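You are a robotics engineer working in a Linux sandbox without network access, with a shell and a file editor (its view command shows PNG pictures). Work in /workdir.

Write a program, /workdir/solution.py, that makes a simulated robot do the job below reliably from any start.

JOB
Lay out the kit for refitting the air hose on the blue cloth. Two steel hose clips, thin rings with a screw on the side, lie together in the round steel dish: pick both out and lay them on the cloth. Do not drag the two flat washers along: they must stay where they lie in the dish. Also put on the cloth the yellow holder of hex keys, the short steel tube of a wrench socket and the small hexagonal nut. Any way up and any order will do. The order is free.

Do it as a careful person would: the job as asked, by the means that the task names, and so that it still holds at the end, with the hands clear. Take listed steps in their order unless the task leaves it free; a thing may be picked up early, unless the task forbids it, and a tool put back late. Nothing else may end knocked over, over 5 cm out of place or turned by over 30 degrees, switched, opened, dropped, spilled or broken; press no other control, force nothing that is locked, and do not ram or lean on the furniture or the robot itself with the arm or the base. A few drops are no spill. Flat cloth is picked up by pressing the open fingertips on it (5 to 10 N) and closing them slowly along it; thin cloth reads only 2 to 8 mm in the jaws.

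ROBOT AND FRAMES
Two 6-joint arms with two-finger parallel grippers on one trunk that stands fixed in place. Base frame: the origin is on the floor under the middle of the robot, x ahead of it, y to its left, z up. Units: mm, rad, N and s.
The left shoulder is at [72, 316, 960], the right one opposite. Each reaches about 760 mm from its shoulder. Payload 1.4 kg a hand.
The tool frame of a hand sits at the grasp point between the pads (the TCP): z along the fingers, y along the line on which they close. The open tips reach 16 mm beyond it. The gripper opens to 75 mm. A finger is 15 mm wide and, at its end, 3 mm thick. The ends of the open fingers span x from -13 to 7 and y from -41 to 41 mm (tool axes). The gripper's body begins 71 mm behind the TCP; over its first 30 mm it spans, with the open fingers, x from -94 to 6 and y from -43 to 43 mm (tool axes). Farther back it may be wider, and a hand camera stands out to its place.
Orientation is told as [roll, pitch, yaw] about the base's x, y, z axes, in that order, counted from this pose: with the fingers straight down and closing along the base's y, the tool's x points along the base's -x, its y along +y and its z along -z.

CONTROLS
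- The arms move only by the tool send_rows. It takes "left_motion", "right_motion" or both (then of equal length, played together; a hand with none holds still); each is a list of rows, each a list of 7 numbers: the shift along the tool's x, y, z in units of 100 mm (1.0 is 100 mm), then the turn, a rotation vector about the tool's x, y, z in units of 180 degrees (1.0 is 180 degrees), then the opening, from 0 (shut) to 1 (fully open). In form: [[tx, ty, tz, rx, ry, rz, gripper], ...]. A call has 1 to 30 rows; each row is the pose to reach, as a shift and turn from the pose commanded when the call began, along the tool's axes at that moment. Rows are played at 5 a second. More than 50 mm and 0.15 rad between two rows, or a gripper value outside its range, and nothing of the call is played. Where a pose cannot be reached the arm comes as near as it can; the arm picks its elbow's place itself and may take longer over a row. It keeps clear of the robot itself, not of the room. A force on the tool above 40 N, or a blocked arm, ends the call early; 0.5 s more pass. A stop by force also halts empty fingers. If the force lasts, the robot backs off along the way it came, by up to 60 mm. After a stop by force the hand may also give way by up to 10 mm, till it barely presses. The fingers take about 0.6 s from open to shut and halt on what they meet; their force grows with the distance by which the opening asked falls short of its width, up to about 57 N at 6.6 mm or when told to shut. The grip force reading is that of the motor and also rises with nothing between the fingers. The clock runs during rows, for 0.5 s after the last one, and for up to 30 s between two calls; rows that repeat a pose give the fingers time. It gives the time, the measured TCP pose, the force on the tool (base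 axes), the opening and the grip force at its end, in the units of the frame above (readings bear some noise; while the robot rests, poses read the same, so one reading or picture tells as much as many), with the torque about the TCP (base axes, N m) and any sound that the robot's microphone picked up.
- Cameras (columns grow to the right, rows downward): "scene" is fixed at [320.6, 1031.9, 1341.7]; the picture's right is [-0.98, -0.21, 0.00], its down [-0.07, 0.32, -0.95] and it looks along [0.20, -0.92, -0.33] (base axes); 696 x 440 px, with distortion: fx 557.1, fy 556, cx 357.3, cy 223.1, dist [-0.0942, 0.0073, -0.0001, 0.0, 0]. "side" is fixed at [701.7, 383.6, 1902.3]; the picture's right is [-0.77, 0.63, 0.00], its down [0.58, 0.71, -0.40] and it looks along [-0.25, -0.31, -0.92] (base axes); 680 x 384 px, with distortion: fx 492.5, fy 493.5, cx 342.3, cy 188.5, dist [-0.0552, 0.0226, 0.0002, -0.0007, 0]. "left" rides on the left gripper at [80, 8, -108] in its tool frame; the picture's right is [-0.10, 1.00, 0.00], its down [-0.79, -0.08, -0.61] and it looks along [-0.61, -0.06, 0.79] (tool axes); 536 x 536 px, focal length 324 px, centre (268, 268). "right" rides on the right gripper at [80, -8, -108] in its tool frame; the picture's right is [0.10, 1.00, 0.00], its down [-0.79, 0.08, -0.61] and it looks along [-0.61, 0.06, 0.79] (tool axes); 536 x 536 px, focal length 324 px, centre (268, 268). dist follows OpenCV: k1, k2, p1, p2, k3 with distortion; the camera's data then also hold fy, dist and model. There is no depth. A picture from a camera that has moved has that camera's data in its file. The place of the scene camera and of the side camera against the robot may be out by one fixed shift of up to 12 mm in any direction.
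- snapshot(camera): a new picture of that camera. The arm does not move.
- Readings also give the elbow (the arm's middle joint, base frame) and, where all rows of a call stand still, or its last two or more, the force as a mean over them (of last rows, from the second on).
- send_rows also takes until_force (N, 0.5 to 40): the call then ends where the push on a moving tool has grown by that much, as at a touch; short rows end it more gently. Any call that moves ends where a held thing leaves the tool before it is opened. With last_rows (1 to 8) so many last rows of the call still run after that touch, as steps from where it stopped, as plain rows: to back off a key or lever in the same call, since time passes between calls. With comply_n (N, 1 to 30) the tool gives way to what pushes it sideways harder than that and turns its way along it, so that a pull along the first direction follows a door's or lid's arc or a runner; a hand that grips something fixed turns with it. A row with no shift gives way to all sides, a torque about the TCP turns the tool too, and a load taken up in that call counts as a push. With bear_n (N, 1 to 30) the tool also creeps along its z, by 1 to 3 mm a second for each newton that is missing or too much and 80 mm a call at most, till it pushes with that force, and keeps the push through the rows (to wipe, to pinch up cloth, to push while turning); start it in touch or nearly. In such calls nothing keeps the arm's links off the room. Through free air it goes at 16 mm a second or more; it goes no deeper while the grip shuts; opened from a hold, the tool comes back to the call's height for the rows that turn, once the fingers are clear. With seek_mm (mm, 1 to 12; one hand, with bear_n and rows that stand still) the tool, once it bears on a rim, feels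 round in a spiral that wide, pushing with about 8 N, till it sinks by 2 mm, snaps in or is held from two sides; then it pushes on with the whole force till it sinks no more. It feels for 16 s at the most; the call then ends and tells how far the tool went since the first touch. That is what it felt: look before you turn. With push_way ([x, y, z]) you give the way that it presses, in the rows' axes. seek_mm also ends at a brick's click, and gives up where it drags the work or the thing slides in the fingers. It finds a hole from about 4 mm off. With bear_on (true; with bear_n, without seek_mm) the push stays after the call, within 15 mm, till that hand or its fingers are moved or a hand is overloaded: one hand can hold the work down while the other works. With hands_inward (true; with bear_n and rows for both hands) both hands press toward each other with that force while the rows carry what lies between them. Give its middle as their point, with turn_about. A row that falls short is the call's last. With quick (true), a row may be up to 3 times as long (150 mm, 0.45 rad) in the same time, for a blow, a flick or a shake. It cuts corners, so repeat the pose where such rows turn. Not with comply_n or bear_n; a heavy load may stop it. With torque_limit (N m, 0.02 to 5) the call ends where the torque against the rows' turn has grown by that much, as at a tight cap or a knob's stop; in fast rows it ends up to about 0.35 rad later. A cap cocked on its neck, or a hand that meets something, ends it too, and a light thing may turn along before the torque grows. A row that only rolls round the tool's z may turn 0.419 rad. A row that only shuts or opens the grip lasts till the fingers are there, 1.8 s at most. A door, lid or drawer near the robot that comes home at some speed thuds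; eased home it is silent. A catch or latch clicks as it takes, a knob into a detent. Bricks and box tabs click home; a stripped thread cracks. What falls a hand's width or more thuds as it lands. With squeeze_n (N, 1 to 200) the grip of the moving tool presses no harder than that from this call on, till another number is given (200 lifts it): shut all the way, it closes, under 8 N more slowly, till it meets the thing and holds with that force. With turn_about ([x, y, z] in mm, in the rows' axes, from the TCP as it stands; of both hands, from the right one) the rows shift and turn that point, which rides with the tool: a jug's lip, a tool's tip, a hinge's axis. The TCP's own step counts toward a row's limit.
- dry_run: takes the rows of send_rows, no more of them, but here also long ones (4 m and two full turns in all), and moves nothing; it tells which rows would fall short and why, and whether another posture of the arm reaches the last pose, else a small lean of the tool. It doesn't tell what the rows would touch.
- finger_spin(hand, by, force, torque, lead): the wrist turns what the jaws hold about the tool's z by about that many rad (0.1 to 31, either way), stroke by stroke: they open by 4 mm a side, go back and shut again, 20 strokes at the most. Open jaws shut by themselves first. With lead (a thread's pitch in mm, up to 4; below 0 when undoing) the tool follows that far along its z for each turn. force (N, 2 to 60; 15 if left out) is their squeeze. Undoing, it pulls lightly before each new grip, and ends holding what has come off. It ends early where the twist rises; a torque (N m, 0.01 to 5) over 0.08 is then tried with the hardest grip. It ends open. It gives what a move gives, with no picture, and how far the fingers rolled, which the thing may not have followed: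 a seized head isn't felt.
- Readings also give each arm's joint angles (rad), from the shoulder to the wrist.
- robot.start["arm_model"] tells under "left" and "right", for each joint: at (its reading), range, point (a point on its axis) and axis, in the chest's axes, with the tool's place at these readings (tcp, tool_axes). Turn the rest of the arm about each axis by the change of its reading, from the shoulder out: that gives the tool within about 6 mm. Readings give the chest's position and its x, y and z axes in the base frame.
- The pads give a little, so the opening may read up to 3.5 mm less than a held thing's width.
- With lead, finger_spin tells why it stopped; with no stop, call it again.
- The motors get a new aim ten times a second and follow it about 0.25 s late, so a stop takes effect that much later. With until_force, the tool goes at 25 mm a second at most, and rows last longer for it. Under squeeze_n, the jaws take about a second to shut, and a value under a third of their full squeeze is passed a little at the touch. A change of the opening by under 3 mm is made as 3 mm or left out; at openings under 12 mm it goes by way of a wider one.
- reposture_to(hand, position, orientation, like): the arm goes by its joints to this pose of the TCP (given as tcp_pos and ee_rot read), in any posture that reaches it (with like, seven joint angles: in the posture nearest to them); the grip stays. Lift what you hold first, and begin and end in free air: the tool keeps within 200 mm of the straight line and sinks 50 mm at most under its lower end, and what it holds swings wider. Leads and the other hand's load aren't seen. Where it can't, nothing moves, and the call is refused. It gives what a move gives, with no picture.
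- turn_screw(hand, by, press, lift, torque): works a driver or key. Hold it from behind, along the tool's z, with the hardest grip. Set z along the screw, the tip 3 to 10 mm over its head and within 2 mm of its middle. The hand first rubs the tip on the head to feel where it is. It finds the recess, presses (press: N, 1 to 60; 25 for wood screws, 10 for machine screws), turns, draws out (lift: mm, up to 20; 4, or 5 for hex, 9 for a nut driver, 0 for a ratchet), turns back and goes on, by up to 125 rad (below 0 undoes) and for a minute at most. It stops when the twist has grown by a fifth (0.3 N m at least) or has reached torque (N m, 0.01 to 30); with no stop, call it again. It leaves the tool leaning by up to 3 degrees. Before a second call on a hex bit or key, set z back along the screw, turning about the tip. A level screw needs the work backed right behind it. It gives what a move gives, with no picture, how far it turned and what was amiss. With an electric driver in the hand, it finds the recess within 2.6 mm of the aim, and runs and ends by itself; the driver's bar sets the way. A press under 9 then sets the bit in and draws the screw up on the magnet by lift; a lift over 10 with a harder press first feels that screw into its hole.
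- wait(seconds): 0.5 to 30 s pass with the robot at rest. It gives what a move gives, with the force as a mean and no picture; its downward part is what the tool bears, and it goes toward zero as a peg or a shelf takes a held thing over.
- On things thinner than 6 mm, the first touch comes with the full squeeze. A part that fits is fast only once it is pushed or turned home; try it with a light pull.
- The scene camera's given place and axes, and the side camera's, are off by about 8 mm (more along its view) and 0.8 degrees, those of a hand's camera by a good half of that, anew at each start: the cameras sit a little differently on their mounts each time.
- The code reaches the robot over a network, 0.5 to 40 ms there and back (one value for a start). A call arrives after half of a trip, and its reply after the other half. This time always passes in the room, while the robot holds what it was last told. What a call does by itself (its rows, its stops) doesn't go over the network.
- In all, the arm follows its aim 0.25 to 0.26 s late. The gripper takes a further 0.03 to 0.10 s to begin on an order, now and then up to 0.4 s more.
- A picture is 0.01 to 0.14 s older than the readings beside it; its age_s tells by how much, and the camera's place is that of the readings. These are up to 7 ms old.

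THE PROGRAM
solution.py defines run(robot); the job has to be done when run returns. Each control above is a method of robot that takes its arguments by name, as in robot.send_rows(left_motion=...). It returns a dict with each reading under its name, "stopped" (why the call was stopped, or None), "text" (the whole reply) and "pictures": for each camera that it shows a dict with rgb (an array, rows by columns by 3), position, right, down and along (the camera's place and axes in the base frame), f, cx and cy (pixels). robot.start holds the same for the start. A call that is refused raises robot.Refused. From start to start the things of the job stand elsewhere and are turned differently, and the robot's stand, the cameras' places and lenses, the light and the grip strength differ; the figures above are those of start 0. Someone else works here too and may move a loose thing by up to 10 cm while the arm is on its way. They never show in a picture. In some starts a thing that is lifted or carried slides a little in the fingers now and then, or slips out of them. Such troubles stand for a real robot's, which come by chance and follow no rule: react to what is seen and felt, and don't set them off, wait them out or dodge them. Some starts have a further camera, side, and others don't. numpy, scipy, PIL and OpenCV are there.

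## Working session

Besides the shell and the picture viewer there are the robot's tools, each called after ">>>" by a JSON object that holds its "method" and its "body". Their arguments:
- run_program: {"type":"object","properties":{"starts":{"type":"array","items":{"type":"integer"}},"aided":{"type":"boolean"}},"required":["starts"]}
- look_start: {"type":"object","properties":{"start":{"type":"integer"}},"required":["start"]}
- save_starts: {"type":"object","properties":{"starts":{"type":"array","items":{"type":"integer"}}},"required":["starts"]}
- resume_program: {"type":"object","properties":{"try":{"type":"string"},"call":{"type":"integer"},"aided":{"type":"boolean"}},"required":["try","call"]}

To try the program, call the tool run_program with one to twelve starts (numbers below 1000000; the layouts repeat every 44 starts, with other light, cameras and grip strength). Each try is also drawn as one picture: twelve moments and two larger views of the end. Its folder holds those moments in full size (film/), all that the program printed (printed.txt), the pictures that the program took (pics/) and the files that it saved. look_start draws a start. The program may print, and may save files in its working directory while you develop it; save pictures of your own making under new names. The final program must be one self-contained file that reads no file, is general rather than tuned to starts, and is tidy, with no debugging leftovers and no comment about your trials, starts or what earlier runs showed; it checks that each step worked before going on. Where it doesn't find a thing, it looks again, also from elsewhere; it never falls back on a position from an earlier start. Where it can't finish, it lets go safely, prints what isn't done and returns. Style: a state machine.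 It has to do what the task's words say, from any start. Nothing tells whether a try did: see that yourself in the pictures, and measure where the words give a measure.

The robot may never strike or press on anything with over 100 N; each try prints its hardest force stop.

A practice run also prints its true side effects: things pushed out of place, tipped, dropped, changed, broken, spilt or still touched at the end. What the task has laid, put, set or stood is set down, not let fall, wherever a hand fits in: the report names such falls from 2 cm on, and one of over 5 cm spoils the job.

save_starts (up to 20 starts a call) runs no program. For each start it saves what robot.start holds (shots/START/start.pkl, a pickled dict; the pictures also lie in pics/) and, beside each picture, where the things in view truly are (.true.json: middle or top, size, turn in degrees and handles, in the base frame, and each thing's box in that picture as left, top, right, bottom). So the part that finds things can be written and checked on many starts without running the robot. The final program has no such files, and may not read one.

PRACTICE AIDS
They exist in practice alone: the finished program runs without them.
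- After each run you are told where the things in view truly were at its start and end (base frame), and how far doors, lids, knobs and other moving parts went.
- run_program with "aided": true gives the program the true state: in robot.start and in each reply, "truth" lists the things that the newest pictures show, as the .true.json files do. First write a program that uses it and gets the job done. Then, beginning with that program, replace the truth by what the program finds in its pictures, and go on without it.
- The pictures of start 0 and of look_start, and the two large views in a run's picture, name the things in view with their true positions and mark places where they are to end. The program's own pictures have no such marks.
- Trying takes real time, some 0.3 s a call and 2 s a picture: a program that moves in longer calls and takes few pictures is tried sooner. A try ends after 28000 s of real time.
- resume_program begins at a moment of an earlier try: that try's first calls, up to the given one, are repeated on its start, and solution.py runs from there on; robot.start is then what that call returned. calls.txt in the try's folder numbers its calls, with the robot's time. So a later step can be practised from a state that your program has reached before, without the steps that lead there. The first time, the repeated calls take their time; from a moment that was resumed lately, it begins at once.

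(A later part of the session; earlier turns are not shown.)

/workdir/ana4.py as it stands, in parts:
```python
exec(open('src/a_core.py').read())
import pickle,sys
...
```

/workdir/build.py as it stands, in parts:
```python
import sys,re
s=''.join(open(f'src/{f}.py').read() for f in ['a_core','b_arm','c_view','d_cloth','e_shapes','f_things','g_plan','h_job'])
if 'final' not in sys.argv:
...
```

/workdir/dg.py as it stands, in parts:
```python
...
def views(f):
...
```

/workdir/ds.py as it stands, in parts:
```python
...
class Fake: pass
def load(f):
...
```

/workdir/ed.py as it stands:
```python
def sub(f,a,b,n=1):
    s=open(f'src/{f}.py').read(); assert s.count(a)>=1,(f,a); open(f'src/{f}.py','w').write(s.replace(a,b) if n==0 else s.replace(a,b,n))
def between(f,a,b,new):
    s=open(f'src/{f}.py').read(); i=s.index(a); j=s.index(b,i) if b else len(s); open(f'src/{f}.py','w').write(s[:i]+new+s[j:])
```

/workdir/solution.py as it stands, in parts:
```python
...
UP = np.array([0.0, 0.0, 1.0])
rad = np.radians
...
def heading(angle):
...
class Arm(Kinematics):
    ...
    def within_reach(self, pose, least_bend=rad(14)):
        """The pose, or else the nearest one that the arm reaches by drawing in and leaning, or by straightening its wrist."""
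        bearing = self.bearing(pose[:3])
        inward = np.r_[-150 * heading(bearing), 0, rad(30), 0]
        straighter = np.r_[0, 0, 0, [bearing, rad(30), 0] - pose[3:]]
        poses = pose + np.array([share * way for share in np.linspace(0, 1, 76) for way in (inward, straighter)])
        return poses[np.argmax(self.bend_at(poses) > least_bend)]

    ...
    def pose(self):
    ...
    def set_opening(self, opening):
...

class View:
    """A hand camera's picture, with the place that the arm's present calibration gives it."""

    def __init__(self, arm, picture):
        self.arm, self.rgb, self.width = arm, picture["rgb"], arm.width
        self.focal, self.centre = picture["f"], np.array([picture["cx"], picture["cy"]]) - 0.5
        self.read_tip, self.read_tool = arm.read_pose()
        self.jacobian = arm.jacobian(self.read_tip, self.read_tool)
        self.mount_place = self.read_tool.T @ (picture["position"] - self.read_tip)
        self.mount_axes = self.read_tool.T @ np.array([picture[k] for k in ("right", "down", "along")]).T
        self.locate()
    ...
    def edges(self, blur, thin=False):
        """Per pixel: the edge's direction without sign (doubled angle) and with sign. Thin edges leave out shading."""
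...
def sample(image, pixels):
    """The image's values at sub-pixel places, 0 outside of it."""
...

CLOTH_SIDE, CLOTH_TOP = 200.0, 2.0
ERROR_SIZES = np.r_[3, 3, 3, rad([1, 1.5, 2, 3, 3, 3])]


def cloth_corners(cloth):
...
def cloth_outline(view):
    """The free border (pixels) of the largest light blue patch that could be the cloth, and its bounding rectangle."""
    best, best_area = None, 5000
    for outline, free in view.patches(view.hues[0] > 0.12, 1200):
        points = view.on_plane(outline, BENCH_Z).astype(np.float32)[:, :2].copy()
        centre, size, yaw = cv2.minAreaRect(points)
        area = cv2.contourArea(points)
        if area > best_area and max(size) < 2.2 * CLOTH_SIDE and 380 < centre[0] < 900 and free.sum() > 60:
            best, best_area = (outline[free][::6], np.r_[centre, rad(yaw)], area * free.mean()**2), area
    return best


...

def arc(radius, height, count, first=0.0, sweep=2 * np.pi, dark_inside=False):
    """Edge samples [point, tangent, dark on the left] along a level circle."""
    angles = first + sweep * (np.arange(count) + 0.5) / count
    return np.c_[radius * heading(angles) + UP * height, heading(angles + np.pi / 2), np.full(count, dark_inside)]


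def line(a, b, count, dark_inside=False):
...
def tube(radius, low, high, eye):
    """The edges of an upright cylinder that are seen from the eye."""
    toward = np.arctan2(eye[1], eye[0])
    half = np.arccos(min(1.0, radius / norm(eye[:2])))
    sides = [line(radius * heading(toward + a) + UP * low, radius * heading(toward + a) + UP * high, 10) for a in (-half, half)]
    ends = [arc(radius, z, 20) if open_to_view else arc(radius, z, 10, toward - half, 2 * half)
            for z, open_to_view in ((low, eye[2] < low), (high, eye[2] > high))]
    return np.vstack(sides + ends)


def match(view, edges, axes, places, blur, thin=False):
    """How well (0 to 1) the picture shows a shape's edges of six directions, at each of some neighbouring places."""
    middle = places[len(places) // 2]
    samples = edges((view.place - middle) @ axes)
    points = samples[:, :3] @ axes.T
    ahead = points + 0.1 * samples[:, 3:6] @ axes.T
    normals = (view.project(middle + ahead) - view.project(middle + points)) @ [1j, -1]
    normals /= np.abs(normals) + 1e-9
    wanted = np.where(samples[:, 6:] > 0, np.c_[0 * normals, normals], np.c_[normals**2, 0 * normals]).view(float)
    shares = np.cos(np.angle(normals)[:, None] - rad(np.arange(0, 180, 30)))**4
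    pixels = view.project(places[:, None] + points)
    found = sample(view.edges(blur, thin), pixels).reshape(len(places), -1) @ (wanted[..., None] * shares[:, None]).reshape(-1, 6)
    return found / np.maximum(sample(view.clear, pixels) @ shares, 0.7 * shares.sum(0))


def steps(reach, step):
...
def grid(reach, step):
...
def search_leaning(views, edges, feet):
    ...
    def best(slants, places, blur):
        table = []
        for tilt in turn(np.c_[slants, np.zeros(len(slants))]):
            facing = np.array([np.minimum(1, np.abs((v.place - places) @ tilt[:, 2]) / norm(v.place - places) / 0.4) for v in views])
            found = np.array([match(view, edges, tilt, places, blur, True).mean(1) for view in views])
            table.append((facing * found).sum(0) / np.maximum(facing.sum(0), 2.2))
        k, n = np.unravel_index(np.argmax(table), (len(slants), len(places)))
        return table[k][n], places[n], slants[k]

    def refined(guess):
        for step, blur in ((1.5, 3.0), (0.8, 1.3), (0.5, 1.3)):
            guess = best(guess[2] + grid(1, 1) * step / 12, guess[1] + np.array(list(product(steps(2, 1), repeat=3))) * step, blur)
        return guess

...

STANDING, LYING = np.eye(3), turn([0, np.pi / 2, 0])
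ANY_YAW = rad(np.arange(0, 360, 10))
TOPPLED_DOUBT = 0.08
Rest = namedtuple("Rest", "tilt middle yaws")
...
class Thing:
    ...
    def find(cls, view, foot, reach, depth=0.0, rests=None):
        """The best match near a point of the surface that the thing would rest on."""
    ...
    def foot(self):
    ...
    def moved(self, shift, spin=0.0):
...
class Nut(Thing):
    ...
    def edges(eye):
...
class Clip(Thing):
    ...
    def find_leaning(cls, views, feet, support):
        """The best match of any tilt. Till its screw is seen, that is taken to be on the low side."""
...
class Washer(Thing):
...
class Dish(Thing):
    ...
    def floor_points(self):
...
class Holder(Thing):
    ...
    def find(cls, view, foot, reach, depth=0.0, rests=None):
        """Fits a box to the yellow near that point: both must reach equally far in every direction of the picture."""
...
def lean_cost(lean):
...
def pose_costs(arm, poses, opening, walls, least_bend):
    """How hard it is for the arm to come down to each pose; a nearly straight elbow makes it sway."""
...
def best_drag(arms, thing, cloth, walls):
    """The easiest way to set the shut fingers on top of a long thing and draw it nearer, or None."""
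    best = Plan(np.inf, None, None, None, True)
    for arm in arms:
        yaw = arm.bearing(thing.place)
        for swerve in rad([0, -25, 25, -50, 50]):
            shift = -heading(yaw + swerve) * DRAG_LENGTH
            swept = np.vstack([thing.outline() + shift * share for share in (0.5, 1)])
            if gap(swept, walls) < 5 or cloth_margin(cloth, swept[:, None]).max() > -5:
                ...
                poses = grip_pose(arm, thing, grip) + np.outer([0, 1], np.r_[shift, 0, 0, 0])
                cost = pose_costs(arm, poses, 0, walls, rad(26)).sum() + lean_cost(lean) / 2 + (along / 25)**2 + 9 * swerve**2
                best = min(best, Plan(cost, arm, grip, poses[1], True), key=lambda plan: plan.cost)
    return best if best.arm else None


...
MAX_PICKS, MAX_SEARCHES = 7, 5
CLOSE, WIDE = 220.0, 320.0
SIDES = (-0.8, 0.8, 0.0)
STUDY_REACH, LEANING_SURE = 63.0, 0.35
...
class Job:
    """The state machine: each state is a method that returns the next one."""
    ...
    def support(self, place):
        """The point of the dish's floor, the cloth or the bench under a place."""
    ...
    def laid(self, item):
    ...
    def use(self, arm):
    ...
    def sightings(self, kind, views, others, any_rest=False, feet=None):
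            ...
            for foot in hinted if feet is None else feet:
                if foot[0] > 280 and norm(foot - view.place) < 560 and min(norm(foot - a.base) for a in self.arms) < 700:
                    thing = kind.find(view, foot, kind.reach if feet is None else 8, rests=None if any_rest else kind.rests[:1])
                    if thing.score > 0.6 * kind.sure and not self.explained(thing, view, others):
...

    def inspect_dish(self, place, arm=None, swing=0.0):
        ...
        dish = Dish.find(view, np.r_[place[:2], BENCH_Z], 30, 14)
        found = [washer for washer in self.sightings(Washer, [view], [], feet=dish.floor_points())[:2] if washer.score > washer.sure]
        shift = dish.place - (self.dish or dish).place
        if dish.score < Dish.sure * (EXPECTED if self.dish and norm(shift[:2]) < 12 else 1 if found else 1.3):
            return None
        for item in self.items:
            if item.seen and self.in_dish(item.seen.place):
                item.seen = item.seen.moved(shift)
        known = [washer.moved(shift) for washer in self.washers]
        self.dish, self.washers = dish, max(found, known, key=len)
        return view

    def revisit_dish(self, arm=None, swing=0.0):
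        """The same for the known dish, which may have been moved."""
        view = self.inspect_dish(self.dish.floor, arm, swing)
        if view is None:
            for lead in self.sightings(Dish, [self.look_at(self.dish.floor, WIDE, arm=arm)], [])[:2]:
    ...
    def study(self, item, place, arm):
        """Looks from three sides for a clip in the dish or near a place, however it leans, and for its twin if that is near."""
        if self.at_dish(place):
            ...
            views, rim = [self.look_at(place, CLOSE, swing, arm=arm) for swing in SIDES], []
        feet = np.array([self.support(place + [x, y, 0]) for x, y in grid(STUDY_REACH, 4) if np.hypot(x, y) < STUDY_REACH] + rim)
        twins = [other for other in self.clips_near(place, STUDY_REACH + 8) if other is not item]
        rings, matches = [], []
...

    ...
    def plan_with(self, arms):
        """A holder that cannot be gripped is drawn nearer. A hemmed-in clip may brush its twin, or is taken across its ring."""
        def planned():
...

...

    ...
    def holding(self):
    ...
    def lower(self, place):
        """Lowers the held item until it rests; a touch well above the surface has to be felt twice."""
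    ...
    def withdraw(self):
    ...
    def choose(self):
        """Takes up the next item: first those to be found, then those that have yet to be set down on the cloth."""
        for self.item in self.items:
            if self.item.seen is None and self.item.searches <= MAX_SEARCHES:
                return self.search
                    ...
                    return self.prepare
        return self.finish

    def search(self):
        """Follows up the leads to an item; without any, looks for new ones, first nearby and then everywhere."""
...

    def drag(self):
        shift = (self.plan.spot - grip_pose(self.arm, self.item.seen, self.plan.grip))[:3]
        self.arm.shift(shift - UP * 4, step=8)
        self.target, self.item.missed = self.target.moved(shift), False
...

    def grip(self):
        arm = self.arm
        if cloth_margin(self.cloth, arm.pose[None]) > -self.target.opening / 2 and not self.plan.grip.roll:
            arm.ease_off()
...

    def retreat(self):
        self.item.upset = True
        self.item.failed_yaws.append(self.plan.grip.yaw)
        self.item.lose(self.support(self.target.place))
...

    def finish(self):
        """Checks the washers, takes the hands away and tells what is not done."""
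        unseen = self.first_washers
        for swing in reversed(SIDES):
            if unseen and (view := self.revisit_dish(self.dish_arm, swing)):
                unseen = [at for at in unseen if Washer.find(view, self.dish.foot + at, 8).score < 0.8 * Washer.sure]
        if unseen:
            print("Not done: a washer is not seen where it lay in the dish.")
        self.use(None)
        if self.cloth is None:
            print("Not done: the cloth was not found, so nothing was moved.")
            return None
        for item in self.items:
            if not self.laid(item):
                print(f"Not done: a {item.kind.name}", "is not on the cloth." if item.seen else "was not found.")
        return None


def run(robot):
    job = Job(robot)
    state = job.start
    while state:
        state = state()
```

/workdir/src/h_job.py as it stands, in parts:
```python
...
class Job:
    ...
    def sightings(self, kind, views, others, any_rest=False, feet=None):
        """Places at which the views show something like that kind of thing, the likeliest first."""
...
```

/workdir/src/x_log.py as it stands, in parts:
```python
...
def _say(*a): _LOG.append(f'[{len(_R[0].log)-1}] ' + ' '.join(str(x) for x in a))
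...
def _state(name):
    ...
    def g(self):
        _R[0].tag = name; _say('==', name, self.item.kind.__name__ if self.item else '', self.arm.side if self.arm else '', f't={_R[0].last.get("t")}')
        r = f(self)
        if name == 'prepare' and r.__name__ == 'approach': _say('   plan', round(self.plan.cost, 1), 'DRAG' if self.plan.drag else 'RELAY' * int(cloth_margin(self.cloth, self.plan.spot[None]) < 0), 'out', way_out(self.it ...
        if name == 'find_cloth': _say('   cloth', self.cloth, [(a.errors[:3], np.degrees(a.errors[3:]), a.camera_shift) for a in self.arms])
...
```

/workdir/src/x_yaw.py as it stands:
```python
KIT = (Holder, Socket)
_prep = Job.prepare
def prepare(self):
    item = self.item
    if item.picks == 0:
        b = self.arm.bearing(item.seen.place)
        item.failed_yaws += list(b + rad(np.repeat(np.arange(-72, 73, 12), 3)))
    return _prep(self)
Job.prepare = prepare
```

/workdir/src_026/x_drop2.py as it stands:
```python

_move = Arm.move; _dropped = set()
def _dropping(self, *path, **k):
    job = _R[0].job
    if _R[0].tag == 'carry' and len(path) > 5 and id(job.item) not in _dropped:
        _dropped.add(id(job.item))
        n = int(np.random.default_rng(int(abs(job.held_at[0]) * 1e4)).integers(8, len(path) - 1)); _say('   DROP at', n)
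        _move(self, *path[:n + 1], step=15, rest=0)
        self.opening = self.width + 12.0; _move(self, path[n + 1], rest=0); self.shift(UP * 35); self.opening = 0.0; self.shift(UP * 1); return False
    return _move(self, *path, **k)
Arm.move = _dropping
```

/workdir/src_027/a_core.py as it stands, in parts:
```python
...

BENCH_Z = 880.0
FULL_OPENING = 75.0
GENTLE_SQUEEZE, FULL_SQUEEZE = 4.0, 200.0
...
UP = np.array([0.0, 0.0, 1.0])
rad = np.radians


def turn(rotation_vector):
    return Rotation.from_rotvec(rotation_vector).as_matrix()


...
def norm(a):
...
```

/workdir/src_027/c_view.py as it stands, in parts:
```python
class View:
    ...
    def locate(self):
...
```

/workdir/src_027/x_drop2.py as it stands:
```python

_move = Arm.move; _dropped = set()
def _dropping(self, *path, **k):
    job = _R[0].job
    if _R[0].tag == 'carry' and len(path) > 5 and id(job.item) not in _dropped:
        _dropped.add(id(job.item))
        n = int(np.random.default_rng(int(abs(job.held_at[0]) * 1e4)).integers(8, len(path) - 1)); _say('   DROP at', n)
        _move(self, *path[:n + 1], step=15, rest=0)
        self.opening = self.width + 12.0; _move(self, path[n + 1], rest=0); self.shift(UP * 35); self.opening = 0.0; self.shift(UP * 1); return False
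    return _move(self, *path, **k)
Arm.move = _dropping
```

```bash
cd /workdir && cp -r src src_029 && cat > e2.py <<'E'
from ed import *
s=open('src/a_core.py').read()
open('src/a_core.py','w').write('''"""Lays two hose clips, the hex key holder, a socket and a nut on the blue cloth, and leaves the washers in their dish.

Things are found by matching their shapes in the hand cameras' pictures; heights are felt with the fingertips.
Job is the state machine:

    start > find_cloth > find_dish > choose > search, prepare or finish
    prepare > approach > hover > descend > grip > lift > carry > set_down > let_go > check_cloth > choose
    finish > report

A step that fails leads to retreat or put_back, and the thing is then looked for anew. Units: mm, rad, N.
"""
'''+s)
sub('a_core','BENCH_Z = 880.0\n','BENCH_Z, BENCH_FRONT = 880.0, 280.0\nFINGERTIP_REACH = 690.0\n')
sub('a_core','rad = np.radians\n\n\n','rad = np.radians\n\n\n# Geometry and arms\n\n')
sub('c_view','\n\nclass View:','\n\n# Pictures\n\nclass View:')
sub('d_cloth','\n\nCLOTH_SIDE, CLOTH_TOP = 200.0, 2.0\n','\n\n# The cloth, which also serves to calibrate the arms\n\nCLOTH_SIDE, CLOTH_TOP = 200.0, 2.0\n')
sub('d_cloth','        if area > best_area and max(size) < 2.2 * CLOTH_SIDE and 380 < centre[0] < 900 and free.sum() > 60:',
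 '        on_bench = CLOTH_SIDE / 2 < centre[0] - BENCH_FRONT < 620\n        if area > best_area and max(size) < 2.2 * CLOTH_SIDE and on_bench and free.sum() > 60:')
sub('e_shapes','\n\ndef arc(','\n\n# Matching shapes\n\ndef arc(')
sub('f_things','\n\nSTANDING, LYING','\n\n# The things\n\nSTANDING, LYING')
sub('g_plan','\n\nLEANS =','\n\n# Planning\n\nLEANS =')
sub('h_job','\n\nKIT = (','\n\n# The job\n\nKIT = (')
sub('h_job','''                if foot[0] > 280 and norm(foot - view.place) < 560 and min(norm(foot - a.base) for a in self.arms) < 700:
''','''                in_reach = min(norm(foot - arm.base) for arm in self.arms) < FINGERTIP_REACH + kind.radius
                if in_reach and foot[0] > BENCH_FRONT and norm(foot - view.place) < FARTHEST:
''')
sub('h_job','CLOSE, WIDE = 220.0, 320.0','CLOSE, WIDE, FARTHEST = 220.0, 320.0, 560.0  # from a camera to what it looks at')
between('h_job','        for self.item in self.items:\n            if self.item.seen is None','        return self.finish\n\n    def search','''        for item in self.items:
            if item.seen is None and item.searches <= MAX_SEARCHES:
                self.item = item
                return self.search
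        for item in self.items:
            if item.seen and (item.dropped or not self.laid(item)) and item.picks < MAX_PICKS:
                self.item = item
                if plan := self.plan_with(self.arms):
                    self.use(plan.arm)
                    return self.prepare
''')
between('h_job','    def finish(self):',None,'''    def finish(self):
        """Checks that the washers still lie where they did."""
        unseen = self.first_washers
        for swing in reversed(SIDES):
            if unseen and (view := self.revisit_dish(self.dish_arm, swing)):
                unseen = [at for at in unseen if Washer.find(view, self.dish.foot + at, 8).score < 0.8 * Washer.sure]
        if unseen:
            print("Not done: a washer is not seen where it lay in the dish.")
        return self.report

    def abort(self):
        """After a fault: sets down whatever the hand holds, and raises the hand."""
        if self.target:
            if self.holding():
                self.lower(self.support(self.arm.pose[:3]))
                self.arm.set_opening(self.target.opening)
            self.withdraw()
        return self.report

    def report(self):
        """Takes the hands away and tells what is not done."""
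        self.use(None)
        if self.cloth is None:
            print("Not done: the cloth was not found, so nothing was moved.")
            return None
        for item in self.items:
            if not self.laid(item):
                print(f"Not done: a {item.kind.name}", "is not on the cloth." if item.seen else "was not found.")
        return None


def follow(state):
    while state:
        state = state()


def run(robot):
    job = Job(robot)
    try:
        follow(job.start)
    except Exception as fault:
        print(f"The job was broken off: {fault!r}")
        follow(job.abort)
''')
sub('h_job','''    def drag(self):
''','''    def drag(self):
        """Draws the item nearer under the shut fingertips; it is then looked for anew."""
''')
sub('h_job','''    def grip(self):
''','''    def grip(self):
        """Shuts the fingers; their opening and force tell whether they hold the item."""
''')
sub('h_job','''    def retreat(self):
''','''    def retreat(self):
        """Takes the empty hand away from an item that is not where, or as, it was expected."""
''')
sub('x_log',"        r = f(self)\n        if name == 'prepare'","        try: r = f(self)\n        except Exception: _say(traceback.format_exc()); raise\n        if name == 'prepare'")
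E
python3 e2.py && python3 build.py final && python3 - <<'E'
import ast,re,collections
s=open('/workdir/solution.py').read(); t=ast.parse(s)
names=collections.Counter(re.findall(r'\w+',s))
for n in ast.walk(t):
    if isinstance(n,(ast.FunctionDef,ast.ClassDef)) and names[n.name]<2: print('unused',n.name)
    if isinstance(n,ast.Name) and isinstance(n.ctx,ast.Store) and names[n.id]<2: print('unused var',n.id,n.lineno)
    if isinstance(n,ast.Attribute) and isinstance(n.ctx,ast.Store) and names[n.attr]<2: print('unused attr',n.attr)
    if isinstance(n,ast.alias) and names[(n.asname or n.name)]<2: print('unused import',n.name)
print([(i+1,len(l)) for i,l in enumerate(s.splitlines()) if len(l)>125])
print([l for l in s.splitlines() if '#' in l])
E
cat ds.py | sed -n 5,30p
```

```text
1578 lines
unused run
[(161, 126), (555, 128), (572, 130), (610, 133), (618, 131), (857, 127), (1063, 126), (1135, 127), (1200, 128), (1214, 133), (1248, 128), (1255, 129), (1303, 128)]
['# Geometry and arms', '# Pictures', '# The cloth, which also serves to calibrate the arms', '# Matching shapes', '# The things', '# Planning', '# The job', 'CLOSE, WIDE, FARTHEST = 220.0, 320.0, 560.0  # from a camera to what it looks at', 'EXPECTED = 0.7  # the share of a sure match that is enough for a thing that was seen there before', '    # What is known of the bench', '    # Looking', '    # The states']
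np.set_printoptions(precision=1,suppress=True,linewidth=200)
class Fake: pass
def load(f):
    L=pickle.load(open(f+'/log.pkl','rb')); r=Fake(); r.start=L[0]
    A={h:Arm(r,h) for h in('left','right')}; V=[]; T=[]
    for i,l in enumerate(L):
        for h,p in l['pictures'].items():
            if h not in A: continue
            A[h].reading=l; v=View(A[h],{**p,'rgb':cv2.imdecode(p['rgb'],1)}); v.tag=l['tag']; v.truth=l.get('truth',[]); v.i=i; v.run=f; V.append(v)
        if l['tag']=='until4':
            h='left' if 'left_motion' in l['kw'] else 'right'; A[h].reading=l; T.append((h,A[h].read_pose()))
    return A,V,T,L
RUNS=sorted(glob.glob('runs/00[67]_*'))
def prep(f):
    A,V,T,L=load(f)
    for h in A:
        vs=[v for v in V if v.arm.side==h and v.tag=='survey']
        t,s=find_fingertips(vs); A[h].camera_shift=camera_shift(vs[0],t); A[h].white=white_point(vs)
    for v in V: v.locate()
    return A,V,T,L
def cal(f):
    A,V,T,L=prep(f); c=calibrate(list(A.values()),[v for v in V if v.tag in('survey','cloth')])
    for v in V: v.locate()
    return A,V,L,c
def draw(im,v,edges,tilt,place,yaw,col=(255,0,0),S=1,o=(0,0)):
    axes=turn(UP*yaw)@tilt; s=edges((v.place-place)@axes)
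```

```bash
cd /workdir && cat > t73.py <<'E'
from dg import *
from multiprocessing import Pool
def one(f):
    V,L=views(f); r=Fake(); r.start=L[0]; job=Job(r)
    last=[l for l in L if l['tag']=='find_dish'][0]
    vs=[v for v in V.values() if v.tag=='find_cloth']
    for v in vs:
        v.arm.errors,v.arm.camera_shift,v.arm.white=last['cal'][v.arm.side]; v.locate()
    T={t['name']:np.array(t['centre']) for l in L[:45] for t in l.get('truth',[])}
    job.cloth=np.r_[T['shop cloth'][:2],0.1]
    out=f[5:]
    for K,n in((Holder,'hex key set'),(Dish,'steel parts dish')):
        S=job.sightings(K,vs,[]); out+=' | '+K.__name__+' '+' '.join('%.2f@%d'%(t.score,norm((t.place-T[n])[:2])) for t in S[:3])
    return out
with Pool(4) as p:
    for o in p.map(one,sorted(glob.glob('runs/02[678]_*'))): print(o)
E
timeout 570 python3 t73.py
```

```text
026_start56 | Holder 0.79@6 | Dish 0.52@4 0.28@364
026_start63 | Holder 0.73@13 | Dish 0.75@10 0.22@502 0.23@603
026_start70 | Holder 0.74@7 | Dish 0.61@5 0.22@371 0.22@469
027_start56 | Holder 0.76@6 | Dish 0.56@4 0.23@412 0.24@367
027_start61 | Holder 0.69@3 | Dish 0.58@4 0.23@241 0.23@372
027_start65 | Holder 0.76@16 | Dish 0.64@11 0.24@377
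027_start68 | Holder 0.74@16 | Dish 0.63@3
027_start74 | Holder 0.75@9 | Dish 0.52@15 0.37@610 0.28@435
027_start81 | Holder 0.74@11 | Dish 0.59@8 0.27@385
027_start83 | Holder 0.82@13 | Dish 0.60@3 0.34@390 0.26@607
027_start85 | Holder 0.72@4 | Dish 0.60@2
028_start81 | Holder 0.75@11 | Dish 0.65@6 0.27@384 0.22@574
028_start88 | Holder 0.75@5 | Dish 0.57@3 0.23@373
028_start89 | Holder 0.79@14 | Dish 0.61@4
028_start90 | Holder 0.76@10 | Dish 0.69@1 0.24@463 0.22@616
028_start91 | Holder 0.65@16 | Dish 0.62@8
028_start92 | Holder 0.77@15 | Dish 0.63@10 0.27@371
```

```bash
cd /workdir && cat > e3.py <<'E'
from ed import *
sub('e_shapes','''            facing = np.array([np.minimum(1, np.abs((v.place - places) @ tilt[:, 2]) / norm(v.place - places) / 0.4) for v in views])
''','''            sights = np.array([view.place - places for view in views])
            facing = np.minimum(1, np.abs(sights @ tilt[:, 2]) / norm(sights) / 0.4)
''')
sub('e_shapes','''            guess = best(guess[2] + grid(1, 1) * step / 12, guess[1] + np.array(list(product(steps(2, 1), repeat=3))) * step, blur)
''','''            nearby = guess[1] + np.array(list(product(steps(2, 1), repeat=3))) * step
            guess = best(guess[2] + grid(1, 1) * step / 12, nearby, blur)
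''')
sub('e_shapes','''    found = sample(view.edges(blur, thin), pixels).reshape(len(places), -1) @ (wanted[..., None] * shares[:, None]).reshape(-1, 6)
''','''    weights = (wanted[..., None] * shares[:, None]).reshape(-1, 6)
    found = sample(view.edges(blur, thin), pixels).reshape(len(places), -1) @ weights
''')
sub('e_shapes','''    sides = [line(radius * heading(toward + a) + UP * low, radius * heading(toward + a) + UP * high, 10) for a in (-half, half)]
''','''    sides = [line(side + UP * low, side + UP * high, 10) for side in radius * heading([toward - half, toward + half])]
''')
sub('h_job','''        found = [washer for washer in self.sightings(Washer, [view], [], feet=dish.floor_points())[:2] if washer.score > washer.sure]
''','''        likeliest = self.sightings(Washer, [view], [], feet=dish.floor_points())[:2]
        found = [washer for washer in likeliest if washer.score > washer.sure]
''')
sub('h_job','''        feet = np.array([self.support(place + [x, y, 0]) for x, y in grid(STUDY_REACH, 4) if np.hypot(x, y) < STUDY_REACH] + rim)
''','''        around = [place + [x, y, 0] for x, y in grid(STUDY_REACH, 4) if np.hypot(x, y) < STUDY_REACH]
        feet = np.array([*map(self.support, around), *rim])
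''')
sub('h_job','Looks from three sides for a clip in the dish or near a place, however it leans, and for its twin if that is near.','Looks from three sides for a clip in the dish or near a place, however it leans, and for a twin nearby.')
sub('h_job','A holder that cannot be gripped is drawn nearer. A hemmed-in clip may brush its twin, or is taken across its ring.','A holder out of reach is drawn nearer. A hemmed-in clip may brush its twin, or is taken across its ring.')
sub('b_arm','The pose, or else the nearest one that the arm reaches by drawing in and leaning, or by straightening its wrist.','The pose, or else the nearest that the arm reaches by drawing in and leaning, or by straightening its wrist.')
sub('g_plan','''                cost = pose_costs(arm, poses, 0, walls, rad(26)).sum() + lean_cost(lean) / 2 + (along / 25)**2 + 9 * swerve**2
''','''                cost = pose_costs(arm, poses, 0, walls, rad(26)).sum()
                cost += lean_cost(lean) / 2 + (along / 25)**2 + 9 * swerve**2
''')
E
python3 e3.py && python3 build.py final && cat > t74.py <<'E'
# old and new sources must give the same matches
import pickle,numpy as np,glob
def env(d):
    g={}
    for f in ['a_core','b_arm','c_view','d_cloth','e_shapes','f_things','g_plan','h_job']: exec(open(f'{d}/{f}.py').read(),g)
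    return g
class Fake: pass
L=pickle.load(open('runs/028_start88/log.pkl','rb')); r=Fake(); r.start=L[0]
for d in('src_029','src'):
    g=env(d); V=[]
    for i,l in enumerate(L[:53]):
        for h,p in l['pictures'].items():
            if h in('left','right') and i>38:
                a=g['Arm'](r,h); a.reading=l; a.errors,a.camera_shift,a.white=l['cal'][h]; V.append(g['View'](a,{**p,'rgb':g['cv2'].imdecode(p['rgb'],1)}))
    feet=np.array([[550+x,300+y,894.] for x,y in g['grid'](40,4)])
    c=g['Clip'].find_leaning([V[0],V[2],V[3]],feet,lambda p:np.r_[p[:2],894.]); print(d,c.score,c.place)
    s=max((g['Socket'].find(v,np.array([403,153,880.]),20) for v in V),key=lambda t:t.score); print(s.score,s.place)
E
python3 t74.py; cp solution.py final_a.py; grep -n -i -E "open\(|pickle|truth|start [0-9]|trial" solution.py; python3 -c "
import random; random.seed(7)
lay=[l for l in range(44) if l not in (22,33)]; random.shuffle(lay); print([l+44*random.randint(10,5000) for l in lay]); print(lay)"
```

```text
1584 lines
src_029 0.6539938477967403 [550.5 324.7 903.5]
0.7441125412445802 [409.04054535 152.38503286 894.        ]
src 0.6539938477967403 [550.5 324.7 903.5]
0.7441125412445802 [409.04054535 152.38503286 894.        ]
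[134654, 35557, 197891, 23099, 203894, 21928, 74678, 179359, 192071, 154565, 113691, 168281, 211472, 163768, 130787, 108498, 89992, 65229, 88437, 29955, 207478, 108667, 189756, 178877, 124239, 162191, 104222, 219941, 26828, 42990, 184933, 151153, 59918, 123768, 55244, 176666, 152452, 14568, 28383, 201590, 206985, 113540]
[14, 5, 23, 43, 42, 16, 10, 15, 11, 37, 39, 25, 8, 0, 19, 38, 12, 21, 41, 35, 18, 31, 28, 17, 27, 7, 30, 29, 32, 2, 1, 13, 34, 40, 24, 6, 36, 4, 3, 26, 9, 20]
```

>>> {"method": "run_program", "body": {"starts": [22,33]}}

```text
start 22: the simulator could not run this start; take another

start 33: the simulator could not run this start; take another
```

>>> {"method": "run_program", "body": {"starts": [134654,35557,197891,23099,203894,21928]}}

```text
start 134654: the program ran to its end; ended at 377 s after 317 calls; force stops 0; side effects: none; picture: runs/031_start134654/film.png
truly, at the start (base frame, mm): hose clip middle [550.0, 280.0, 900.0], turned -90.0 degrees; shop cloth middle [600.0, 100.0, 881.0], its own corners [[491.0, 188.0, 881.0], [513.0, -9.0, 881.0], [710.0, 11.0, 883.0], [689.0, 210.0, 881.0]], 100% lying open; hose clip middle [550.0, 322.0, 900.0], turned -90.0 degrees; nut middle [421.0, 201.0, 884.0], turned -104.0 degrees; socket middle [448.0, 76.0, 894.0], turned -84.0 degrees; hex key set middle [457.0, -98.0, 894.0], turned -12.0 degrees; washer middle [590.0, 300.0, 895.0], turned -90.0 degrees; washer middle [510.0, 290.0, 895.0], turned -90.0 degrees; cross-head screwdriver middle [642.0, -268.0, 893.0], turned -82.0 degrees; lid middle [530.0, -220.0, 537.0], turned -80.0 degrees; steel parts dish middle [550.0, 300.0, 901.0], turned -90.0 degrees; torch middle [720.0, -280.0, 902.0], turned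 -78.0 degrees; data key middle [681.0, 600.0, 907.0], slid to -0.0 (shut 0.0, open 2.0)
truly, at the end (base frame, mm): hose clip middle [557.0, 79.0, 887.0], turned -127.0 degrees; shop cloth middle [601.0, 100.0, 881.0], its own corners [[491.0, 187.0, 881.0], [515.0, -10.0, 881.0], [711.0, 12.0, 883.0], [688.0, 210.0, 881.0]], 100% lying open; hose clip middle [624.0, 72.0, 887.0], turned -108.0 degrees; nut middle [580.0, 28.0, 885.0], turned -88.0 degrees; socket middle [537.0, 25.0, 895.0], turned -92.0 degrees; hex key set middle [574.0, 136.0, 895.0], turned -17.0 degrees; washer middle [590.0, 300.0, 895.0], turned -90.0 degrees; washer middle [510.0, 290.0, 895.0], turned -90.0 degrees; steel parts dish middle [550.0, 300.0, 901.0], turned -90.0 degrees; cross-head screwdriver middle [642.0, -268.0, 893.0], turned -82.0 degrees
truly, parts that move: data key slides from 0 (shut) to 2 (open) mm: -0 at the start, -0 to -0 on the way, -0 at the end; erase key slides from 0 (shut) to 2 (open) mm: -0 at the start, -0 to -0 on the way, -0 at the end; read key slides from 0 (shut) to 2 (open) mm: -0 at the start, -0 to -0 on the way, -0 at the end

start 35557: the program ran to its end; ended at 460 s after 380 calls; force stops 0; side effects: none; picture: runs/031_start35557/film.png
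truly, at the start (base frame, mm): hose clip middle [550.0, 280.0, 900.0], turned -90.0 degrees; shop cloth middle [600.0, 100.0, 881.0], its own corners [[491.0, 188.0, 881.0], [513.0, -9.0, 881.0], [710.0, 11.0, 883.0], [689.0, 210.0, 881.0]], 100% lying open; hose clip middle [550.0, 322.0, 900.0], turned -90.0 degrees; nut middle [479.0, 421.0, 884.0], turned 30.0 degrees; socket middle [370.0, 187.0, 894.0], turned 89.0 degrees; hex key set middle [493.0, -211.0, 894.0], turned -19.0 degrees; washer middle [590.0, 300.0, 895.0], turned -90.0 degrees; washer middle [510.0, 290.0, 895.0], turned -90.0 degrees; cross-head screwdriver middle [642.0, -268.0, 893.0], turned -82.0 degrees; lid middle [530.0, -220.0, 537.0], turned -80.0 degrees; torch middle [720.0, -280.0, 902.0], turned -78.0 degrees; steel parts dish middle [550.0, 300.0, 901.0], turned -90.0 degrees; data key middle [681.0, 600.0, 907.0], slid to -0.0 (shut 0.0, open 2.0)
truly, at the end (base frame, mm): hose clip middle [564.0, 65.0, 887.0], turned -124.0 degrees; shop cloth middle [605.0, 104.0, 881.0], its own corners [[501.0, 197.0, 881.0], [513.0, -1.0, 881.0], [711.0, 11.0, 883.0], [699.0, 210.0, 881.0]], 100% lying open; hose clip middle [654.0, 181.0, 887.0], turned -102.0 degrees; nut middle [535.0, 95.0, 885.0], turned -24.0 degrees; socket middle [535.0, 22.0, 895.0], turned 79.0 degrees; hex key set middle [577.0, 130.0, 895.0], turned -33.0 degrees; washer middle [590.0, 300.0, 895.0], turned -90.0 degrees; washer middle [510.0, 290.0, 895.0], turned -90.0 degrees; steel parts dish middle [550.0, 300.0, 901.0], turned -90.0 degrees; cross-head screwdriver middle [642.0, -268.0, 893.0], turned -82.0 degrees; data key middle [681.0, 600.0, 907.0], slid to -0.0 (shut 0.0, open 2.0)
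truly, parts that move: data key slides from 0 (shut) to 2 (open) mm: -0 at the start, -0 to -0 on the way, -0 at the end; erase key slides from 0 (shut) to 2 (open) mm: -0 at the start, -0 to -0 on the way, -0 at the end; read key slides from 0 (shut) to 2 (open) mm: -0 at the start, -0 to -0 on the way, -0 at the end

start 197891: the program ran to its end; ended at 347 s after 300 calls; force stops 0; side effects: none; picture: runs/031_start197891/film.png
truly, at the start (base frame, mm): hose clip middle [550.0, -20.0, 900.0], turned -90.0 degrees; shop cloth middle [600.0, -200.0, 881.0], its own corners [[491.0, -112.0, 881.0], [513.0, -309.0, 881.0], [710.0, -289.0, 883.0], [689.0, -90.0, 881.0]], 100% lying open; hose clip middle [550.0, 22.0, 900.0], turned -90.0 degrees; nut middle [478.0, -134.0, 884.0], turned 58.0 degrees; socket middle [363.0, -169.0, 894.0], turned 0.0 degrees; hex key set middle [514.0, -368.0, 894.0], turned 159.0 degrees; washer middle [590.0, 0.0, 895.0], turned -90.0 degrees; washer middle [510.0, -10.0, 895.0], turned -90.0 degrees; steel parts dish middle [550.0, 0.0, 901.0], turned -90.0 degrees; data key middle [681.0, 300.0, 907.0], slid to -0.0 (shut 0.0, open 2.0); erase key middle [711.0, 283.0, 907.0], slid to -0.0 (shut 0.0, open 2.0); read key middle [711.0, 317.0, 907.0], slid to -0.0 (shut 0.0, open 2.0); fault code reader middle [723.0, 300.0, 891.0], turned -90.0 degrees
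truly, at the end (base frame, mm): hose clip middle [563.0, -156.0, 887.0], turned -57.0 degrees; shop cloth middle [602.0, -200.0, 881.0], its own corners [[495.0, -112.0, 881.0], [512.0, -308.0, 881.0], [710.0, -289.0, 883.0], [692.0, -92.0, 881.0]], 100% lying open; hose clip middle [633.0, -165.0, 887.0], turned -109.0 degrees; nut middle [533.0, -195.0, 885.0], turned 87.0 degrees; socket middle [522.0, -129.0, 895.0], turned -68.0 degrees; hex key set middle [585.0, -250.0, 895.0], turned -176.0 degrees; washer middle [590.0, 0.0, 895.0], turned -90.0 degrees; washer middle [510.0, -10.0, 895.0], turned -90.0 degrees; cross-head screwdriver middle [642.0, -568.0, 893.0], turned -82.0 degrees
truly, parts that move: data key slides from 0 (shut) to 2 (open) mm: -0 at the start, -0 to -0 on the way, -0 at the end; erase key slides from 0 (shut) to 2 (open) mm: -0 at the start, -0 to -0 on the way, -0 at the end; read key slides from 0 (shut) to 2 (open) mm: -0 at the start, -0 to -0 on the way, -0 at the end

start 23099: the program ran to its end; ended at 328 s after 286 calls; force stops 0; side effects: none; picture: runs/031_start23099/film.png
truly, at the start (base frame, mm): hose clip middle [550.0, -20.0, 900.0], turned -90.0 degrees; shop cloth middle [600.0, -200.0, 881.0], its own corners [[491.0, -112.0, 881.0], [513.0, -309.0, 881.0], [710.0, -289.0, 883.0], [689.0, -90.0, 881.0]], 100% lying open; hose clip middle [550.0, 22.0, 900.0], turned -90.0 degrees; nut middle [354.0, -104.0, 884.0], turned -109.0 degrees; socket middle [380.0, -265.0, 894.0], turned 37.0 degrees; hex key set middle [539.0, -408.0, 894.0], turned 149.0 degrees; washer middle [590.0, 0.0, 895.0], turned -90.0 degrees; washer middle [510.0, -10.0, 895.0], turned -90.0 degrees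; steel parts dish middle [550.0, 0.0, 901.0], turned -90.0 degrees; data key middle [681.0, 300.0, 907.0], slid to -0.0 (shut 0.0, open 2.0); erase key middle [711.0, 283.0, 907.0], slid to -0.0 (shut 0.0, open 2.0); read key middle [711.0, 317.0, 907.0], slid to -0.0 (shut 0.0, open 2.0); fault code reader middle [723.0, 300.0, 891.0], turned -90.0 degrees
truly, at the end (base frame, mm): hose clip middle [554.0, -157.0, 887.0], turned -52.0 degrees; shop cloth middle [601.0, -200.0, 881.0], its own corners [[492.0, -112.0, 881.0], [514.0, -309.0, 881.0], [711.0, -288.0, 883.0], [689.0, -90.0, 881.0]], 100% lying open; hose clip middle [622.0, -168.0, 887.0], turned -96.0 degrees; nut middle [529.0, -207.0, 885.0], turned -93.0 degrees; socket middle [518.0, -132.0, 895.0], turned 2.0 degrees; hex key set middle [587.0, -252.0, 895.0], turned -176.0 degrees; washer middle [590.0, 0.0, 895.0], turned -90.0 degrees; washer middle [510.0, -10.0, 895.0], turned -90.0 degrees; cross-head screwdriver middle [642.0, -568.0, 893.0], turned -82.0 degrees
truly, parts that move: data key slides from 0 (shut) to 2 (open) mm: -0 at the start, -0 to -0 on the way, -0 at the end; erase key slides from 0 (shut) to 2 (open) mm: -0 at the start, -0 to -0 on the way, -0 at the end; read key slides from 0 (shut) to 2 (open) mm: -0 at the start, -0 to -0 on the way, -0 at the end

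start 203894: the program ran to its end; ended at 474 s after 378 calls; force stops 0; side effects: none; picture: runs/031_start203894/film.png
truly, at the start (base frame, mm): hose clip middle [550.0, -70.0, 900.0], turned -90.0 degrees; shop cloth middle [600.0, -250.0, 881.0], its own corners [[491.0, -162.0, 881.0], [513.0, -359.0, 881.0], [710.0, -339.0, 883.0], [689.0, -140.0, 881.0]], 100% lying open; hose clip middle [550.0, -28.0, 900.0], turned -90.0 degrees; nut middle [387.0, -133.0, 884.0], turned 153.0 degrees; socket middle [345.0, -89.0, 894.0], turned -74.0 degrees; hex key set middle [469.0, -466.0, 894.0], turned -176.0 degrees; washer middle [590.0, -50.0, 895.0], turned -90.0 degrees; washer middle [510.0, -60.0, 895.0], turned -90.0 degrees; steel parts dish middle [550.0, -50.0, 901.0], turned -90.0 degrees; data key middle [681.0, 250.0, 907.0], slid to -0.0 (shut 0.0, open 2.0); erase key middle [711.0, 233.0, 907.0], slid to -0.0 (shut 0.0, open 2.0); read key middle [711.0, 267.0, 907.0], slid to -0.0 (shut 0.0, open 2.0); fault code reader middle [723.0, 250.0, 891.0], turned -90.0 degrees
truly, at the end (base frame, mm): hose clip middle [627.0, -250.0, 887.0], turned -81.0 degrees; shop cloth middle [601.0, -251.0, 881.0], its own corners [[491.0, -163.0, 881.0], [515.0, -361.0, 881.0], [712.0, -338.0, 883.0], [689.0, -140.0, 881.0]], 100% lying open; hose clip middle [573.0, -203.0, 887.0], turned -95.0 degrees; nut middle [520.0, -191.0, 885.0], turned 178.0 degrees; socket middle [534.0, -243.0, 895.0], turned -51.0 degrees; hex key set middle [586.0, -303.0, 895.0], turned -179.0 degrees; washer middle [590.0, -50.0, 895.0], turned -90.0 degrees; washer middle [510.0, -60.0, 895.0], turned -90.0 degrees
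truly, parts that move: data key slides from 0 (shut) to 2 (open) mm: -0 at the start, -0 to -0 on the way, -0 at the end; erase key slides from 0 (shut) to 2 (open) mm: -0 at the start, -0 to -0 on the way, -0 at the end; read key slides from 0 (shut) to 2 (open) mm: -0 at the start, -0 to -0 on the way, -0 at the end

start 21928: the program ran to its end; ended at 363 s after 309 calls; force stops 0; side effects: none; picture: runs/031_start21928/film.png
truly, at the start (base frame, mm): hose clip middle [550.0, 30.0, 900.0], turned -90.0 degrees; shop cloth middle [600.0, -150.0, 881.0], its own corners [[491.0, -62.0, 881.0], [513.0, -259.0, 881.0], [710.0, -239.0, 883.0], [689.0, -40.0, 881.0]], 100% lying open; hose clip middle [550.0, 72.0, 900.0], turned -90.0 degrees; nut middle [360.0, 160.0, 884.0], turned 109.0 degrees; socket middle [423.0, -156.0, 894.0], turned -98.0 degrees; hex key set middle [667.0, -320.0, 894.0], turned 158.0 degrees; washer middle [590.0, 50.0, 895.0], turned -90.0 degrees; washer middle [510.0, 40.0, 895.0], turned -90.0 degrees; steel parts dish middle [550.0, 50.0, 901.0], turned -90.0 degrees; fault code reader middle [723.0, 350.0, 891.0], turned -90.0 degrees
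truly, at the end (base frame, mm): hose clip middle [553.0, -109.0, 887.0], turned -52.0 degrees; shop cloth middle [600.0, -150.0, 881.0], its own corners [[492.0, -61.0, 881.0], [512.0, -259.0, 881.0], [709.0, -239.0, 883.0], [690.0, -41.0, 881.0]], 100% lying open; hose clip middle [623.0, -115.0, 887.0], turned -118.0 degrees; nut middle [516.0, -78.0, 885.0], turned 40.0 degrees; socket middle [527.0, -168.0, 895.0], turned -148.0 degrees; hex key set middle [586.0, -203.0, 895.0], turned -171.0 degrees; washer middle [590.0, 50.0, 895.0], turned -90.0 degrees; washer middle [510.0, 40.0, 895.0], turned -90.0 degrees; cross-head screwdriver middle [642.0, -518.0, 893.0], turned -82.0 degrees
truly, parts that move: data key slides from 0 (shut) to 2 (open) mm: -0 at the start, -0 to -0 on the way, -0 at the end; erase key slides from 0 (shut) to 2 (open) mm: -0 at the start, -0 to -0 on the way, -0 at the end; read key slides from 0 (shut) to 2 (open) mm: -0 at the start, -0 to -0 on the way, -0 at the end
```

```bash
cd /workdir && cmp solution.py final_a.py && for d in runs/031_*; do echo "$d: printed=[$(cat $d/printed.txt)] pics=$(ls $d/pics | wc -l)"; done; ls runs/031_start35557 runs/031_start35557/pics | head -30; sed -n 60,66p runs/031_start35557/calls.txt; grep -v -E "s (send_rows|snapshot)$" runs/031_*/calls.txt | head
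```

```text
runs/031_start134654: printed=[] pics=106
runs/031_start197891: printed=[] pics=116
runs/031_start203894: printed=[] pics=158
runs/031_start21928: printed=[] pics=106
runs/031_start23099: printed=[] pics=104
runs/031_start35557: printed=[] pics=124
runs/031_start35557:
calls.txt
film
film.png
pics
printed.txt
solution.py

runs/031_start35557/pics:
000_left.json
000_left.png
000_right.json
000_right.png
000_scene.json
000_scene.png
000_side.json
000_side.png
007_left.json
007_left.png
010_left.json
010_left.png
012_left.json
012_left.png
014_left.json
014_left.png
017_left.json
017_left.png
019_left.json
019_left.png
023_right.json
60 98.1 s send_rows
61 98.8 s send_rows
62 99.5 s send_rows
63 100.2 s send_rows
64 101.0 s send_rows
65 101.7 s send_rows
66 102.4 s send_rows
```

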